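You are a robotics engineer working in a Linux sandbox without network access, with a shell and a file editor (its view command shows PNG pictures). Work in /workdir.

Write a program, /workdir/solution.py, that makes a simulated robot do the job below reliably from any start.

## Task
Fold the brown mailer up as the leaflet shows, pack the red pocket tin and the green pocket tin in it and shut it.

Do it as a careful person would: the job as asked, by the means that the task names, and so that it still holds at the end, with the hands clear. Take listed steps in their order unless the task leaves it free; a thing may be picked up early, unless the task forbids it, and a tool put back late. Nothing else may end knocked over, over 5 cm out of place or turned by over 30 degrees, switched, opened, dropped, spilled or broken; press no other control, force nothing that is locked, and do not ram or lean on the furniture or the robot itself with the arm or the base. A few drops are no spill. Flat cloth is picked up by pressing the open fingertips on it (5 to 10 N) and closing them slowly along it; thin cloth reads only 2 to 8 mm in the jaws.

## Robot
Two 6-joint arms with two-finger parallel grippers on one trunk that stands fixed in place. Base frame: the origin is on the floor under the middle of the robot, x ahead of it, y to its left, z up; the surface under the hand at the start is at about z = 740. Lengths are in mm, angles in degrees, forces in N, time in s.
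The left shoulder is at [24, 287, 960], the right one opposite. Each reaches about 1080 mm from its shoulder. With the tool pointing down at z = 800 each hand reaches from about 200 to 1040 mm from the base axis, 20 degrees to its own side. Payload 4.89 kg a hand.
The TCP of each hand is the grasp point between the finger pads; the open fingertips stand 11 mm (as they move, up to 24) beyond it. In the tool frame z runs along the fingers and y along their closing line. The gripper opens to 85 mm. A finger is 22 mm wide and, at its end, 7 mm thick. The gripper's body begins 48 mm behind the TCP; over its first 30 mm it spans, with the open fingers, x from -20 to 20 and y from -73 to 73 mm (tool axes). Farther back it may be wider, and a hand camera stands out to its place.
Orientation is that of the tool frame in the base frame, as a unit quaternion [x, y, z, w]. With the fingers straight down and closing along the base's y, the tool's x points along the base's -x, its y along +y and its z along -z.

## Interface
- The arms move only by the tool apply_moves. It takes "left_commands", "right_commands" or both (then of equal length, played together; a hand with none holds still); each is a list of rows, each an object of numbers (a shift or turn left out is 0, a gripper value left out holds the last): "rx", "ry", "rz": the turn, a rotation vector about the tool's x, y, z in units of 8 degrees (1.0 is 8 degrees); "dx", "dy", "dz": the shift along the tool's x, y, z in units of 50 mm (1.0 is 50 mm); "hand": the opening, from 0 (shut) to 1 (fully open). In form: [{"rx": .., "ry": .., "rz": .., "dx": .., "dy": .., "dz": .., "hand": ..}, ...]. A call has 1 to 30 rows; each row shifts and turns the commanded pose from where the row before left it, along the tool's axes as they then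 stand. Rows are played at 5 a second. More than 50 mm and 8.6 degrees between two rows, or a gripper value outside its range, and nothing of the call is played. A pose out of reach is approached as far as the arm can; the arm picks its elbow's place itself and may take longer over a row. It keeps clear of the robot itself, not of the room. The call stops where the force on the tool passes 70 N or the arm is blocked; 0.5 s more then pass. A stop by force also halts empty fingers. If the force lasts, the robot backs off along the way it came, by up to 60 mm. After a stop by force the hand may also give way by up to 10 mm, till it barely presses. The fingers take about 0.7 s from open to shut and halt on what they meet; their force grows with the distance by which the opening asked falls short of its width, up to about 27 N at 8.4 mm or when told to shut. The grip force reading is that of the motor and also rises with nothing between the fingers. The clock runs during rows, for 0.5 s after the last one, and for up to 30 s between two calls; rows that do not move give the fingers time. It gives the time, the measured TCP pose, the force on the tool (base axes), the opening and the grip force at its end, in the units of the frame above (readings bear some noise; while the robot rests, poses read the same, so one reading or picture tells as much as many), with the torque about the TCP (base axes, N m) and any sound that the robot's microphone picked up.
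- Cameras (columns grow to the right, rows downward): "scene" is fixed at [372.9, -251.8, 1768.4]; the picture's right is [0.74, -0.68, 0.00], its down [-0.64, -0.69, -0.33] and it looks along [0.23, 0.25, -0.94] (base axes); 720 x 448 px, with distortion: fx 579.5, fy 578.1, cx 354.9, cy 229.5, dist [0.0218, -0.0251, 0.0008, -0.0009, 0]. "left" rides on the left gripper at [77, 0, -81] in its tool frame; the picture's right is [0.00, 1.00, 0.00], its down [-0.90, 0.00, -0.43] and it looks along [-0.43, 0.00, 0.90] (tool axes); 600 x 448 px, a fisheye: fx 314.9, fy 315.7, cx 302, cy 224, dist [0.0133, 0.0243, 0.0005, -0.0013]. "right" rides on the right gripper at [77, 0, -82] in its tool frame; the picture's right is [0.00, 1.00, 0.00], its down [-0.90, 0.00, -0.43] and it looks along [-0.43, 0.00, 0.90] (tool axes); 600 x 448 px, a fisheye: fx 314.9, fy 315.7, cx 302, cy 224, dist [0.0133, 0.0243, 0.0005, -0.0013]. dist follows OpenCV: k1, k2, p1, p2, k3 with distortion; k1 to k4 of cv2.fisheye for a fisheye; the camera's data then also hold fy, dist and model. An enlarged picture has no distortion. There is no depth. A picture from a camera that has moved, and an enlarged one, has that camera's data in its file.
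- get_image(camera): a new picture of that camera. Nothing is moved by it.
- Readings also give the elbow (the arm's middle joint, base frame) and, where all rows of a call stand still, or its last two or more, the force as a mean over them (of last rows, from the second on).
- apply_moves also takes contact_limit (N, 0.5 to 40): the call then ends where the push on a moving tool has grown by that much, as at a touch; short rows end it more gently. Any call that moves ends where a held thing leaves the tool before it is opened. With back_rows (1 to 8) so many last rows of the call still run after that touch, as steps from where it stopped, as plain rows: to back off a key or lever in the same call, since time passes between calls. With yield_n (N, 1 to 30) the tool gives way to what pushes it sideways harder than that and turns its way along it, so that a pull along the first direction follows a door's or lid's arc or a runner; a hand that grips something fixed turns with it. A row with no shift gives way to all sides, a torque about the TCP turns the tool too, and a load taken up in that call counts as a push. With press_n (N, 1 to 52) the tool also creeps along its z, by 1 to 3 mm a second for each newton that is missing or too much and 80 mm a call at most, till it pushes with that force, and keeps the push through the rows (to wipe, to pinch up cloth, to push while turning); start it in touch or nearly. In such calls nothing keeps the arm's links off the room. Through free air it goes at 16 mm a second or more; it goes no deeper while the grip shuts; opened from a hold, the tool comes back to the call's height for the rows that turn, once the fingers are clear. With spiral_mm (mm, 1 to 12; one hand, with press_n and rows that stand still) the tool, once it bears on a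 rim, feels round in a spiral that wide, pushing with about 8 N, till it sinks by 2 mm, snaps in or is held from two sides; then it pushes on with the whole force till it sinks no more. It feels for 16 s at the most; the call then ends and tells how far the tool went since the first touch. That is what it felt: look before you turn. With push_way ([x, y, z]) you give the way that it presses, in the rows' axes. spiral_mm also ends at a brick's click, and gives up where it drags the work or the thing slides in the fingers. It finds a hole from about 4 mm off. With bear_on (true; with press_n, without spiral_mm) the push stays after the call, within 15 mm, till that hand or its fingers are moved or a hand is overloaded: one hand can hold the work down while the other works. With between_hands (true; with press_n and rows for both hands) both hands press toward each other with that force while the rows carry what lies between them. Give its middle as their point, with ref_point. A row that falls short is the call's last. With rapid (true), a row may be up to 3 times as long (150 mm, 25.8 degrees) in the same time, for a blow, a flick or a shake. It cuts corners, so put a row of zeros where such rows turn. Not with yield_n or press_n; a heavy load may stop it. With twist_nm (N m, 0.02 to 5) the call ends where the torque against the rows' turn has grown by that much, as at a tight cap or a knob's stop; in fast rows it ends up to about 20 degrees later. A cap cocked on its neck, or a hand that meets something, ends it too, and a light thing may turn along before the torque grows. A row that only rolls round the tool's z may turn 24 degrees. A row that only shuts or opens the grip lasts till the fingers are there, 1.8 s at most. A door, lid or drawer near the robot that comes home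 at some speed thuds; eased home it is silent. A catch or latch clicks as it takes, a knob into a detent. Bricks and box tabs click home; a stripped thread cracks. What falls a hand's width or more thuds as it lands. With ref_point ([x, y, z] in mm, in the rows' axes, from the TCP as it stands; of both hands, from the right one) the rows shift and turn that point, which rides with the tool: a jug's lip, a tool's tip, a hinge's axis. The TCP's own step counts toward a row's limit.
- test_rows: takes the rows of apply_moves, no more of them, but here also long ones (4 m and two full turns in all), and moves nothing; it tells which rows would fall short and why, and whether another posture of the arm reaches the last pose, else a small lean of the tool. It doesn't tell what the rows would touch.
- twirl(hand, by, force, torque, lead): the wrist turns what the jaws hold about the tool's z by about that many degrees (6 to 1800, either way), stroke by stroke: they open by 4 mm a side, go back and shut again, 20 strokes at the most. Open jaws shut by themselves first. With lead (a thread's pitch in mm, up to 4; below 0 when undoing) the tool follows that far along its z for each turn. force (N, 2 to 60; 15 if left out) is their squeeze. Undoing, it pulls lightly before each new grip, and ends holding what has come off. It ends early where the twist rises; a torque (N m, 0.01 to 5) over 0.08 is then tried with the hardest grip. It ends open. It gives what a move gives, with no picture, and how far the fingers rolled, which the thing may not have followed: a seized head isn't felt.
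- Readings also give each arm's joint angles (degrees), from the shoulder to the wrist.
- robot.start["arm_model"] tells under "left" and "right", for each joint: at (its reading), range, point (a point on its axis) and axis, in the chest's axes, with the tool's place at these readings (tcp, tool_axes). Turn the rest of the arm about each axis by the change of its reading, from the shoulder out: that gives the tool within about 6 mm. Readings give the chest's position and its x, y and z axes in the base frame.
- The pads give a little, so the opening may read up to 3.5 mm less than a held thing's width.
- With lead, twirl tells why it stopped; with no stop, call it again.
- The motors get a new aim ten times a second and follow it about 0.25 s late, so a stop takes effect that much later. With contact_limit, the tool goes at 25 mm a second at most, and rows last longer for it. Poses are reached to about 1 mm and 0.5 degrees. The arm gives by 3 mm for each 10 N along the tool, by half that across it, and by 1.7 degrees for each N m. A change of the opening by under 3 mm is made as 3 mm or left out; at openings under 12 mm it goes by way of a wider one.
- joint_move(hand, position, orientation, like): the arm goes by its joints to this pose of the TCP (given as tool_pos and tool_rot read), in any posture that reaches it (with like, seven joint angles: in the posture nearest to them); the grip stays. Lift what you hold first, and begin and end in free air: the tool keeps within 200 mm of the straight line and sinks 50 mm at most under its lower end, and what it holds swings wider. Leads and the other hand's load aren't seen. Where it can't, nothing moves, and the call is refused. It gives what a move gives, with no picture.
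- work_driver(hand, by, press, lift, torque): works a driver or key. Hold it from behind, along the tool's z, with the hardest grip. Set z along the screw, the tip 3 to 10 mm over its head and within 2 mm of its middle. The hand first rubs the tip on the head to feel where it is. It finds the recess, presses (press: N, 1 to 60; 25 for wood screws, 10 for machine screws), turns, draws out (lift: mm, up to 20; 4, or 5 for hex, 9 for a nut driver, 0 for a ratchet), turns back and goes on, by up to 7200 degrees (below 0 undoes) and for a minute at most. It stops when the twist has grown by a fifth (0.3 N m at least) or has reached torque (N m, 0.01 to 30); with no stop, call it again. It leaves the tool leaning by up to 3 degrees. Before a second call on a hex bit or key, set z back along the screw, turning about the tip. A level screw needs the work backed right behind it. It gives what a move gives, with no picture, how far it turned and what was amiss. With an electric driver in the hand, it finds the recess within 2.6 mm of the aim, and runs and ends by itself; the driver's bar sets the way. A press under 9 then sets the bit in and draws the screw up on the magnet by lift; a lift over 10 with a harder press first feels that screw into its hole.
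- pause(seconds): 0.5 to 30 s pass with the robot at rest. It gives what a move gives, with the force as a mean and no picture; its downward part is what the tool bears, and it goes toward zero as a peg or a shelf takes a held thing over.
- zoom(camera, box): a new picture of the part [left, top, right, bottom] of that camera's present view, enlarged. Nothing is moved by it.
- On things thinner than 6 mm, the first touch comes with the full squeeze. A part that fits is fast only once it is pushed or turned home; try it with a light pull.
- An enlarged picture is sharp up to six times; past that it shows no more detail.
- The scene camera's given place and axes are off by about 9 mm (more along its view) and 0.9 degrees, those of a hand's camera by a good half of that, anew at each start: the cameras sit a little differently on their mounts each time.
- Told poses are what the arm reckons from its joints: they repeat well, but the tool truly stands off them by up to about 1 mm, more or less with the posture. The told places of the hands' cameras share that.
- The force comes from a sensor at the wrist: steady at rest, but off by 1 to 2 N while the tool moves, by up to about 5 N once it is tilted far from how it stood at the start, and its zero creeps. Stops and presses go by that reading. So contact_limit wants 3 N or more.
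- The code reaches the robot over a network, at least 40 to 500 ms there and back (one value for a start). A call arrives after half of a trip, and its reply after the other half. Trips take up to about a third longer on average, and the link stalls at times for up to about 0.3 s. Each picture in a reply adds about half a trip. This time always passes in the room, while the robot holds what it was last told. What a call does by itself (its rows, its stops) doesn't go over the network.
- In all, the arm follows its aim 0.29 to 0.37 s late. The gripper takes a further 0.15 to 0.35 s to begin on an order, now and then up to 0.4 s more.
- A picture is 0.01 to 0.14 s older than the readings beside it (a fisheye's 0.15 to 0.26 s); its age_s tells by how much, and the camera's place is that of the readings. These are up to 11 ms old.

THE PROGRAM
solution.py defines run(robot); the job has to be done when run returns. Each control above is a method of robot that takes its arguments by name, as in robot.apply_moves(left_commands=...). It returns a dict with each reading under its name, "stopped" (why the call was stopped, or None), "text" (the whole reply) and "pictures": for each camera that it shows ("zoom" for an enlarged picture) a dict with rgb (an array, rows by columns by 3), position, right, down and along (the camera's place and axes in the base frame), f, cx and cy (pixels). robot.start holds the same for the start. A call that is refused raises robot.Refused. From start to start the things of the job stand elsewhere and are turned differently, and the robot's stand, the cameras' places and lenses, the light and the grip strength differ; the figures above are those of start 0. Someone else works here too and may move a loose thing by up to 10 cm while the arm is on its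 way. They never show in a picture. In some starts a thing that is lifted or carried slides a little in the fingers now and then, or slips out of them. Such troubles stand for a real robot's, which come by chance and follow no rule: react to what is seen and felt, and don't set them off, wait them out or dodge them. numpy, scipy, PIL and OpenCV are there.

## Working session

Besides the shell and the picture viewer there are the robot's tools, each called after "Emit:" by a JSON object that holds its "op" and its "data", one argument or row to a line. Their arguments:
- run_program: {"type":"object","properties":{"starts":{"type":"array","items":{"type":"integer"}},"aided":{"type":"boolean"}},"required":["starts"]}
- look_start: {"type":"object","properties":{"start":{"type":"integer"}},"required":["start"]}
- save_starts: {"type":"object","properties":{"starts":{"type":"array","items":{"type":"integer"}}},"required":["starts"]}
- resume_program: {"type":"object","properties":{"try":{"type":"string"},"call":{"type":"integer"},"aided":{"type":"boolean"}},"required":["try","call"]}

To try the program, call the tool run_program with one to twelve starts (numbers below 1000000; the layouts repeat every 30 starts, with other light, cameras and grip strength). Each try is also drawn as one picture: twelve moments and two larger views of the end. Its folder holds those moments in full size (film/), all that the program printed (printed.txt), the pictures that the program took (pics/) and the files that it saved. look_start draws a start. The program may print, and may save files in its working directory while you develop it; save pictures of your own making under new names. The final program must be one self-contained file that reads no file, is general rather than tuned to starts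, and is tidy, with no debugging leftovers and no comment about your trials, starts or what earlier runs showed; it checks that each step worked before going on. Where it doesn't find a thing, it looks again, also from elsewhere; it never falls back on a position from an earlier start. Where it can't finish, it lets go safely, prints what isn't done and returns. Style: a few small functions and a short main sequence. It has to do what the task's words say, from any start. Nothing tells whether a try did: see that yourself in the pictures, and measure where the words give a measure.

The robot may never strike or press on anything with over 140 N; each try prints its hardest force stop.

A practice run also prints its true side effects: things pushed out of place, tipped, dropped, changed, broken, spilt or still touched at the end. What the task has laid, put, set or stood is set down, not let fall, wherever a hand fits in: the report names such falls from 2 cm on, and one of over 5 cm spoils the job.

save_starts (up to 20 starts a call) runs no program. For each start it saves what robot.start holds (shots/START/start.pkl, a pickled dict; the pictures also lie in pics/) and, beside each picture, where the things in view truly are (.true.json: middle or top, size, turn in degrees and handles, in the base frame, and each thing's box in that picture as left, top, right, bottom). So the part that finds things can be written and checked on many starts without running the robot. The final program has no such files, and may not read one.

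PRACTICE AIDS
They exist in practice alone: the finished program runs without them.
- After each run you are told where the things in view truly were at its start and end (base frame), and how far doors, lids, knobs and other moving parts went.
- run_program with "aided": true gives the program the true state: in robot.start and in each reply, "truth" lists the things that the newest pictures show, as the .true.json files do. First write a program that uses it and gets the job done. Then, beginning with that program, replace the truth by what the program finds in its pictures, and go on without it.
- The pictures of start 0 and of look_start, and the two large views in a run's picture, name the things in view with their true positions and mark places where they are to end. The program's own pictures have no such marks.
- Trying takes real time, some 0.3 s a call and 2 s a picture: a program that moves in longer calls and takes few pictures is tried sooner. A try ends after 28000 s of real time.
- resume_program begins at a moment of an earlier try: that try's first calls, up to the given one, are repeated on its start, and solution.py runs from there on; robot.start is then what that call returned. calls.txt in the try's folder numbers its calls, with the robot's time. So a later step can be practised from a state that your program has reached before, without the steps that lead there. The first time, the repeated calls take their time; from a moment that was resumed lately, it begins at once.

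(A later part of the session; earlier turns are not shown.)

```bash
cd /workdir; wc -l dev/src/*.py; ls
```

```text
  161 dev/src/10_base.py
   90 dev/src/20_model.py
  210 dev/src/30_sight.py
  149 dev/src/40_paths.py
  100 dev/src/50_bench.py
  388 dev/src/60_steps.py
 1098 total
__pycache__
dev
pics
runs
shots
solution.py
start0
tmp
```

```bash
cd /workdir; cat dev/src/50_bench.py dev/src/60_steps.py; cat dev/tail.py
```

```text
# ---------------------------------------------------------------- the bench

class Bench:
    """The two hands at work on the mailer, and what is known about it. Poses are in the mailer's axes."""

    def __init__(self, robot):
        self.robot, self.arms = robot, Arms(robot)
        self.mailer, self.loose, self.untouched = Mailer(640, 0, FACING), [], False
        self.errors, self.certainty = np.zeros((2, 6)), np.diag(np.tile([1 / 9] * 3 + [1 / 0.09] * 3, 2))
        self.seen, self.edge, self.tins = [], None, {}

    def aim(self, side):
        return self.mailer.local(self.arms.aim[side])

    def pose(self, side):
        return self.mailer.local(self.arms.pose(side))

    def move(self, ways, **limits):
        why = self.arms.move({side: list(map(self.mailer.placed, poses)) for side, poses in ways.items()}, **limits)
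        if why:
            raise Setback(why)

    def over(self, side, pose):
        """The way up, and over the top of the mailer to above a pose."""
        top = max((shift + PANELS[name][3] @ axes[:, :2].T)[:, 2].max()
                  for name, (axes, shift) in self.mailer.frames().items())
        return [shifted(end, W * max(0, top + 65 - end[0][2])) for end in (self.aim(side), pose)]

    def go(self, ways):
        """Comes down on the poses from above, unless the mailer has been moved since the last look."""
        self.move({side: self.over(side, poses[0]) for side, poses in ways.items()})
        self.check_place()
        self.move(ways)

    def check_place(self):
        untouched, self.untouched = self.untouched, False
        if untouched and not self.in_place():
            raise Setback("the mailer has been moved")

    def in_place(self):
        return support(self.mailer, self.views()).mean() > 0.25

    def take(self, side, grip, opening=30):
        self.go({side: [drawn_back(grip, 50, opening), shifted(grip, 0, opening), grip]})

    def press(self, side, touch, depth=10):
        """Holds the card down: the arm gives like a spring, so the depth sets the force."""
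        self.go({side: [shifted(touch, 10 * W)]})
        self.move({side: [shifted(touch, -depth * W)]}, step=4)
        if self.arms.read(side, "contact_force")[2] < 6:
            raise Setback("the finger has missed the card")

    def let_go(self, side, opening=30):
        pose = shifted(self.pose(side), 0, self.aim(side)[2])
        self.move({side: [pose, shifted(pose, 0, opening), drawn_back(pose, 50, opening)]})

    def withdraw(self):
        """Opens both hands where they are, and draws them back."""
        for side in SIDES:
            with contextlib.suppress(Setback):
                self.let_go(side, min(85, self.pose(side)[2] + 20))

    def step_back(self, station=0):
        poses = {side: self.mailer.squared(view_pose(side, station)) for side in SIDES}
        with contextlib.suppress(Setback):
            self.move({side: self.over(side, pose) + [pose] for side, pose in poses.items()})
        for side, pose in poses.items():
            self.arms.realign(side, self.mailer.placed(pose))

    def views(self):
        self.robot.pause(seconds=0.5)
        return [View(self.robot.get_image(camera=HAND[side])["pictures"][HAND[side]], error)
                for side, error in zip(SIDES, self.errors)]

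    def fit(self, guess, worked):
        """The mailer nearest to a guess that suits the last views, and how well it does."""
        if self.loose:
            guess = search_folds(refine(guess, self.seen, self.certainty, [])[0], self.seen, worked)
        mailer, errors, certainty = refine(guess, self.seen, self.certainty, self.loose)
        return support(mailer, list(map(View.corrected, self.seen, errors))).mean(), mailer, errors, certainty

    def look(self, expected=None, station=0):
        """Steps back and finds the mailer anew. Expected: the angles that the creases just worked should have."""
        expected = expected or {}
        self.loose += [name for name in expected if name not in self.loose]
        guesses = [self.mailer.folded(expected), self.mailer][:1 + bool(expected)]
        for more in range(STATIONS):
            self.step_back((station + more) % STATIONS)
            self.seen = self.views()
            for wide in (False, True):
                places = [place for guess in guesses for place in search_place(guess, self.seen, 190)] if wide else guesses
                score, *found = max((self.fit(place, expected) for place in places), key=lambda fit: fit[0])
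                if score > (0.75 if guesses[0].flat else 0.5):
                    self.mailer, self.errors, self.certainty = found
                    self.untouched = True
                    return
        raise Unfinished("making out the mailer")


# ---------------------------------------------------------------- getting ready

def achieve(bench, what, work, done, expected=None, tries=5):
    """Works till the job is seen to be as it should be. Later tries are checked from other stations."""
    for count in range(tries):
        if done(bench.mailer):
            return
        try:
            work(count)
        except Setback as setback:
            print(f"{what}: {setback}")
            bench.withdraw()
        bench.look(expected, count // 2 % STATIONS)
    if not done(bench.mailer):
        raise Unfinished(what)


def survey(bench):
    """Finds the blank, the table's edge and the tins. The flat blank also shows how the cameras sit."""
    views = []
    for station in (0, 1, 2, 0):
        bench.look(station=station)
        views += bench.seen
    bench.certainty = 1e7 * np.eye(12)
    bench.edge = find_edge(list(map(View.corrected, views, itertools.cycle(bench.errors))))
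    if bench.edge is None:
        raise Unfinished("making out the table's edge")
    locate_tins(bench, "red", "green")


def locate_tins(bench, *colours):
    """Looks the table over from all stations."""
    views = []
    for station in range(STATIONS):
        bench.step_back(station)
        views += bench.views()
    for colour in colours:
        place = find_tin(views, colour, TABLE, (bench.edge + 280, 0), (250, 560))
        if place is None:
            raise Setback(f"the {colour} tin is not to be seen on the table")
        bench.tins[colour] = place


def tin_on_table(bench, place):
    """The grip on a tin that stands there. Close to the mailer, the hand leans away from it."""
    u, v, _ = bench.mailer.local((vec(*place, TABLE), np.eye(3), 0))[0]
    return tin_pose(u, v, -CARD / 2, np.sign(u) * 90 if np.hypot(u, v) < 170 else wrap(FACING - bench.mailer.yaw))


def holds_tin(bench, side):
    return abs(bench.pose(side)[2] - 2 * TIN) < 5


def carry_tin(bench, side, path, **limits):
    bench.move({side: path}, **limits)
    if not holds_tin(bench, side):
        raise Setback("the tin is not in the jaws")


def pick_up(bench, colour):
    """Looks at the tin from close by, and takes it once it is seen where the hand is aimed."""
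    side = -1 if bench.tins[colour][1] > 0 else 1
    for _ in range(3):
        hover = drawn_back(tin_on_table(bench, bench.tins[colour]), 90, 85)
        bench.move({side: bench.over(side, hover) + [hover]})
        place = find_tin(bench.views(), colour, TABLE, bench.tins[colour], (120, 120))
        if place is None:
            break
        moved, bench.tins[colour] = np.linalg.norm(place - bench.tins[colour]), place
        if moved < 12:
            grip = tin_on_table(bench, place)
            carry_tin(bench, side, [drawn_back(grip, 25, 85), shifted(grip, 0, 85), grip])
            return side
    raise Setback("the tin is not where it was")


def clear_tin(bench, colour):
    """Sets a tin aside where it lies in the way of the blank or of the hands."""
    way = np.linspace(bench.mailer.origin[:2], (bench.edge + 110, 0), 10)
    other, = (place for name, place in bench.tins.items() if name != colour)

    def clear(place):
        return abs(place[1]) > 335 and np.linalg.norm(way - place, axis=1).min() > 320 and np.linalg.norm(place - other) > 120

    def set_aside(count):
        if count:
            locate_tins(bench, colour)
        side = pick_up(bench, colour)
        spots = np.mgrid[bench.edge + 80:bench.edge + 300:10, -480:481:10].reshape(2, -1).T
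        spot = min(filter(clear, spots), key=lambda place: np.linalg.norm(place - bench.tins[colour]))
        down = tin_on_table(bench, spot)
        carry_tin(bench, side, [shifted(bench.aim(side), 12 * W), shifted(down, 12 * W)], step=25)
        carry_tin(bench, side, [down], step=4)
        bench.let_go(side, 85)
        bench.tins[colour] = spot

    achieve(bench, f"setting the {colour} tin aside", set_aside, lambda _: clear(bench.tins[colour]), tries=10)


def drag_blank(bench):
    """Cages the blank between two fingers and takes it toward its place at the table's edge."""
    blank = bench.mailer
    corner, places = max(((corner, cage_stroke(blank, corner, bench.edge)) for corner in itertools.product(SIDES, SIDES)),
                         key=lambda stroke: (len(stroke[1]), -cage_pose(blank, stroke[0], 0, 0)[0][1]))
    way = np.linspace((blank.x, blank.y), (places[0].x, places[0].y), 2 + int(np.linalg.norm(places[0].origin - blank.origin) / 12))
    heading = wrap(FACING - places[len(places) // 2].yaw) // 90 * 90 + 45
    places = [Mailer(x, y, blank.yaw) for x, y in way] + places

    def cage(places, play):
        return {side: [blank.local(cage_pose(place, np.multiply(side, corner), heading, play)) for place in places] for side in SIDES}

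    bench.go({side: [shifted(pose, height * W) for height in (15, 15, 8, 3, 0)] for side, (pose,) in cage([blank], 9).items()})
    bench.move(cage(places, 3.5), contact_limit=20)
    bench.move(cage(places[-1:], 7))


def carry_back(bench):
    """Takes the mailer by a wall and slides it to its working place on the table."""
    grip = side_wall_pose(-1) if rolled(bench.mailer, -1) else pinch_pose(-1, bench.mailer.folds["front"])
    bench.take(-1, grip)
    bench.move({-1: [bench.mailer.local(Mailer(bench.edge + 117, 0, FACING).placed(shifted(grip, W)))]}, step=15)
    bench.let_go(-1)


def settle(bench):
    """The flat blank belongs at the table's edge; once its front wall is up, a little farther in."""
    def at(depth, play):
        return lambda mailer: (abs(mailer.x - bench.edge - depth) < play and abs(mailer.y) < 40
                               and abs(wrap(mailer.yaw - FACING)) < 8)

    if bench.mailer.folds["front"] < 40:
        achieve(bench, "bringing the blank to the table's edge", lambda _: drag_blank(bench), at(80, 11), tries=8)
    elif bench.mailer.folds["lid"] < 20:
        achieve(bench, "sliding the mailer to its working place", lambda _: carry_back(bench), at(117, 20))


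def fold(bench, what, work, least, expected):
    """Folds the first of the expected creases till it rests beyond the least angle."""
    def settled_work(count):
        settle(bench)
        work(count)

    name = next(iter(expected))
    achieve(bench, what, settled_work, lambda mailer: mailer.folds[name] > least, expected)


# ---------------------------------------------------------------- the walls

def fold_front_wall(bench):
    """The front wall stands out over the table's edge, so a finger gets under it."""
    mailer = bench.mailer
    path, back = front_wall_path(mailer, max(-3, mailer.folds["front"] - 12), 160), front_wall_path(mailer, 160, 66)
    bench.press(-1, resting(-45, 22, 0, tool(-15, 10)))
    bench.go({1: [shifted(path[0], vec(0, -15, -3))] * 2 + path})
    bench.robot.pause(seconds=20)
    bench.move({1: back + [shifted(back[-1], vec(0, -10, 20))]})


def get_under(bench, side, pose, heel, degrees):
    """One hand tips the mailer by its front wall; the other slides a finger under the side that comes up."""
    grip = pinch_pose(-side, bench.mailer.folds["front"])
    bench.take(-side, grip)
    bench.move({-side: [swung(grip, vec(-side * heel, 0, 0), V, -side * degrees)]})
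    bench.go({side: [shifted(pose, side * 40 * U)]})
    bench.move({side: [pose]}, step=20)
    bench.move({-side: [shifted(grip, -2 * W)]})


def lift_lid(bench):
    """Creases the back wall so far that the lid's weight can't tip the mailer over."""
    mailer = bench.mailer
    path, back = back_wall_path(mailer, 7.5, 95), back_wall_path(mailer, 95, 30)
    get_under(bench, 1, path[0], 131, 14)
    bench.let_go(-1)
    bench.press(-1, resting(-40, 20, 0, tool(-15, -15)))
    bench.move({1: path})
    bench.robot.pause(seconds=10)
    bench.move({1: back + [shifted(back[-1], 70 * U)]})


def fold_back_wall(bench):
    mailer = bench.mailer
    path, back = back_wall_path(mailer, mailer.folds["back"] - 8, 163), back_wall_path(mailer, 70, 163)[::-1]
    bench.press(-1, resting(-150, 20, 0, tool(-25, 0, -U)))
    bench.go({1: [shifted(path[0], 40 * U)] + path})
    bench.robot.pause(seconds=30)
    bench.move({1: back + [shifted(back[-1], 70 * U)]})


def fold_ear(bench, name, count):
    mailer, side = bench.mailer, name[1]
    path, back = ear_path(mailer, name, mailer.folds[name] - 14, 172), ear_path(mailer, name, 172, 75)
    bench.press(-side, resting(-side * 15, -10, 0, tool(-side * 15, -8)))
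    bench.go({side: [shifted(path[0], side * 40 * U)] + path})
    bench.robot.pause(seconds=1 + 8 * count)
    bench.move({side: back + [drawn_back(back[-1], 80)]})


def raise_side(bench, side):
    """Stands the side flap up against the ears; it springs about half way back."""
    path = side_raise_path(bench.mailer, side, 15)
    get_under(bench, side, path[0], 88, 9)
    bench.move({side: path + path[:2:-1] + [drawn_back(path[3], 40)]})
    bench.let_go(-side)


def square_walls(bench, side):
    """The other hand keeps the front wall upright; this one sets the back wall upright by its ear."""
    mailer, ear = bench.mailer, ("back ear", side)
    front = [pinch_pose(-side, fold) for fold in steps(mailer.folds["front"], 88, 4)]
    back = [gripping(mailer, ear, side * 112, 82, (-side * 0.45, -1), -V, {"back": fold, ear: 88})
            for fold in steps(mailer.folds["back"], 88, 4)]
    bench.take(-side, front[0])
    bench.move({-side: front + [shifted(front[-1], -2 * W)]})
    bench.take(side, back[0])
    bench.move({side: back})
    bench.let_go(side)


def rolled(mailer, side):
    return mailer.folds["outer", side] > 80 and mailer.folds["top", side] > 60


def lock_side(bench, side):
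    """Rolls the side flap over the ears, clamps it and drags the inner wall down till its tab clicks home."""
    mailer, clicks, clamp = bench.mailer, bench.arms.clicks, side_clamp_path(side)
    if rolled(mailer, -side):
        bench.take(-side, side_wall_pose(-side))
    elif not rolled(mailer, side):
        square_walls(bench, side)
    if rolled(mailer, side):
        bench.go({side: clamp})
    else:
        path = side_raise_path(mailer, side, mailer.folds["outer", side] - 12)
        bench.go({side: [shifted(path[0], side * 30 * U)] + path + side_roll_path(mailer, side) + clamp})
    if bench.pose(side)[2] < 13:
        bench.move({side: [shifted(clamp[-1], -depth * W) for depth in steps(6, 26, 2)]})
    bench.let_go(side)
    if bench.arms.clicks > clicks or rolled(mailer, side):
        top = resting(side * 83.5, -10, 63, tool(side * 8, -8))
        bench.press(side, top, 18)
        bench.move({side: [shifted(top, 20 * W)]}, step=10)
    bench.let_go(-side)


def fold_walls(bench):
    fold(bench, "folding the front wall", lambda _: fold_front_wall(bench), 84,
         {"front": 89} | {("front ear", side): -22 for side in SIDES})
    fold(bench, "lifting the lid", lambda _: lift_lid(bench), 28, {"back": 45})
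    fold(bench, "folding the back wall", lambda _: fold_back_wall(bench), 85,
         {"back": 90, "front": 80} | {("back ear", side): -10 for side in SIDES})


def fold_ears(bench):
    for side, wall in itertools.product(SIDES, ("front", "back")):
        ear = f"{wall} ear", side
        fold(bench, f"folding the {HAND[side]} {wall} ear", lambda count: fold_ear(bench, ear, count), 77, {ear: 88, wall: 77})


def fold_sides(bench):
    for side in SIDES:
        fold(bench, f"raising the {HAND[side]} wall", lambda _: raise_side(bench, side), 20, {("outer", side): 40})
    for side in SIDES:
        clicks = bench.arms.clicks
        square = dict.fromkeys([(name, side) for name in ("outer", "top", "inner", "front ear", "back ear")] + ["front", "back"], 90.0)
        settle(bench)
        achieve(bench, f"locking the {HAND[side]} wall", lambda _: lock_side(bench, side),
                lambda mailer: rolled(mailer, side) and bench.arms.clicks > clicks, square)
        bench.mailer = bench.mailer.folded(square)
        bench.loose = [name for name in bench.loose if name not in (*square, "lid")] + ["lid"]


# ---------------------------------------------------------------- the tins

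def tin_inside(bench, colour):
    """Where in the mailer the last look shows the tin (u, v), or None."""
    place = find_tin(bench.seen, colour, TABLE + CARD, bench.mailer.origin, (32, 60))
    return None if place is None else bench.mailer.local((vec(*place, TABLE), np.eye(3), 0))[0][:2]


def put_tin(bench, colour, goal, heading, count):
    """Carries the tin low to the mailer's side, and lifts it only to get over the wall."""
    settle(bench)
    if count:
        locate_tins(bench, colour)
    side = pick_up(bench, colour)
    taken = bench.aim(side)
    beside = tin_pose(side * 175, 0, 12, heading)
    over, down = (tin_pose(*goal, CARD / 2 + height, heading) for height in (75, 0))
    try:
        carry_tin(bench, side, [shifted(taken, 12 * W), beside], step=25)
        bench.check_place()
        carry_tin(bench, side, [shifted(beside, 65 * W), over, shifted(down, 25 * W)], step=25)
        carry_tin(bench, side, [down], step=5)
    except Setback:
        if holds_tin(bench, side):
            bench.move({side: bench.over(side, taken) + [shifted(taken, 15 * W), shifted(taken, 5 * W), taken]})
        raise
    bench.let_go(side, 61)


def make_room(bench, colour):
    """Slides a packed tin toward the nearer end of the mailer."""
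    place = tin_inside(bench, colour)
    if place is None:
        raise Setback("the tin is not in sight")
    side = 1 if place[0] > 0 else -1
    behind, ahead = (tips_at(vec(u, place[1], 12), tool(0, -12)) for u in (place[0] - side * 50, side))
    bench.go({side: [behind]})
    bench.move({side: [ahead, shifted(ahead, -side * 6 * U)]}, step=10)


def pack_tins(bench):
    def packed(colour, aside=0):
        place = tin_inside(bench, colour)
        return place is not None and abs(place[0]) >= aside

    achieve(bench, "packing the red tin", lambda count: put_tin(bench, "red", (-13, -2), 0, count),
            lambda _: packed("red"), tries=10)
    achieve(bench, "making room for the green tin", lambda _: make_room(bench, "red"), lambda _: packed("red", 30))
    end = np.sign(tin_inside(bench, "red")[0])
    achieve(bench, "packing the green tin", lambda count: put_tin(bench, "green", (-end * 23, 12), end * 30, count),
            lambda _: packed("green"), tries=10)


# ---------------------------------------------------------------- the lid

def fold_tuck(bench, count):
    mailer, peak = bench.mailer, 140 + 8 * count
    bench.take(-1, side_wall_pose(-1))
    bench.take(1, tuck_pose(mailer, mailer.folds["tuck"]), 50)
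    bench.move({1: [tuck_pose(mailer, fold) for fold in (*steps(mailer.folds["tuck"], peak, 8), *steps(peak, 80, 8))]})
    bench.let_go(1)
    bench.move({1: [drawn_back(tuck_pose(mailer, 0), 60, 30)]})
    bench.let_go(-1)


def fold_wing(bench, side, count):
    path = fold_over_path(bench.mailer, ("wing", side), side * 77, 174, tool(side * 70, 0, W), 30, 0)
    bench.take(-side, side_wall_pose(-side))
    bench.go({side: [drawn_back(shifted(path[0], 15 * V), 60), shifted(path[0], 15 * V)] + path})
    bench.robot.pause(seconds=1 + 9 * count)
    bench.let_go(side, 85)
    bench.let_go(-side)


def hold_down(bench):
    """The upper finger of the open left hand presses on the wall's top, clear of the lid's way."""
    axes = tool(-50, 0)
    bench.press(-1, tips_at(vec(-84.5, -10, 63 + CARD / 2) + 15 * axes[:, 1], axes, 30), 8)


def lower_lid(bench):
    """Creases the lid's hinge, and so starts the wings between the side walls."""
    hold_down(bench)
    path = lid_path(bench.mailer, bench.mailer.folds["lid"] - 8, 80)
    bench.go({1: [shifted(path[0], 15 * V)] + path + lid_path(bench.mailer, 80, 30)})


def tuck_in(bench):
    """The jaws bend the tuck flap in behind the front wall; then they open, and one finger presses the lid home."""
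    mailer = bench.mailer
    bend = [roof_pose(mailer, *folds) for folds in (
        (mailer.folds["lid"], mailer.folds["tuck"]), (44, 82), (47, 96), (50, 106), (52, 114), (57, 114), (62, 112))]
    shut = [roof_pose(mailer, lid, np.interp(lid, (62, 68, 76, 96), (112, 85, 64, 45))) for lid in steps(63, 96, 1.2)]
    wide = bend[0][2] + 8
    hold_down(bench)
    bench.go({1: [drawn_back(bend[0], 40, wide), shifted(bend[0], 0, wide)] + bend})
    bench.move({1: shut})
    bench.robot.pause(seconds=15)
    bench.move({1: [drawn_back(shut[-1], 50)]})


def press_lid(bench):
    mailer = bench.mailer
    hold_down(bench)
    bench.go({1: [against(mailer, "lid", 0, 198, {"lid": fold}, tool(10, -5)) for fold in steps(mailer.folds["lid"] - 10, 98, 4)]})
    bench.robot.pause(seconds=30)


def shut_lid(bench):
    fold(bench, "folding the tuck flap", lambda count: fold_tuck(bench, count), 58, {"tuck": 70})
    for side in SIDES:
        fold(bench, f"folding the {HAND[side]} wing", lambda count: fold_wing(bench, side, count), 85, {("wing", side): 94})
    fold(bench, "lowering the lid", lambda _: lower_lid(bench), 28, {"lid": 40})
    fold(bench, "tucking the flap in", lambda _: tuck_in(bench), 58, {"lid": 91, "tuck": 89})
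    fold(bench, "pressing the lid shut", lambda _: press_lid(bench), 86, {"lid": 91, "tuck": 89})
def run(robot):
    b = begin(robot)
    try:
        if not STATE:
            survey(b); print('edge', b.edge)
        if b.mailer.folds['front'] < 40:
            for colour in b.tins: clear_tin(b, colour)
        if b.mailer.folds['front ear', 1] < 40: fold_walls(b)
        if b.mailer.folds['outer', 1] < 15: fold_ears(b)
        if any(b.mailer.folds['outer', s] != 90 for s in SIDES): fold_sides(b)
        if b.mailer.folds['tuck'] < 40: pack_tins(b)
        shut_lid(b); print('DONE')
    except (Unfinished, Setback) as e: print('FAILED', e)
    except Exception:
        print(traceback.format_exc()[-400:])
    if b.robot.truth: tell(b, 'end')
```

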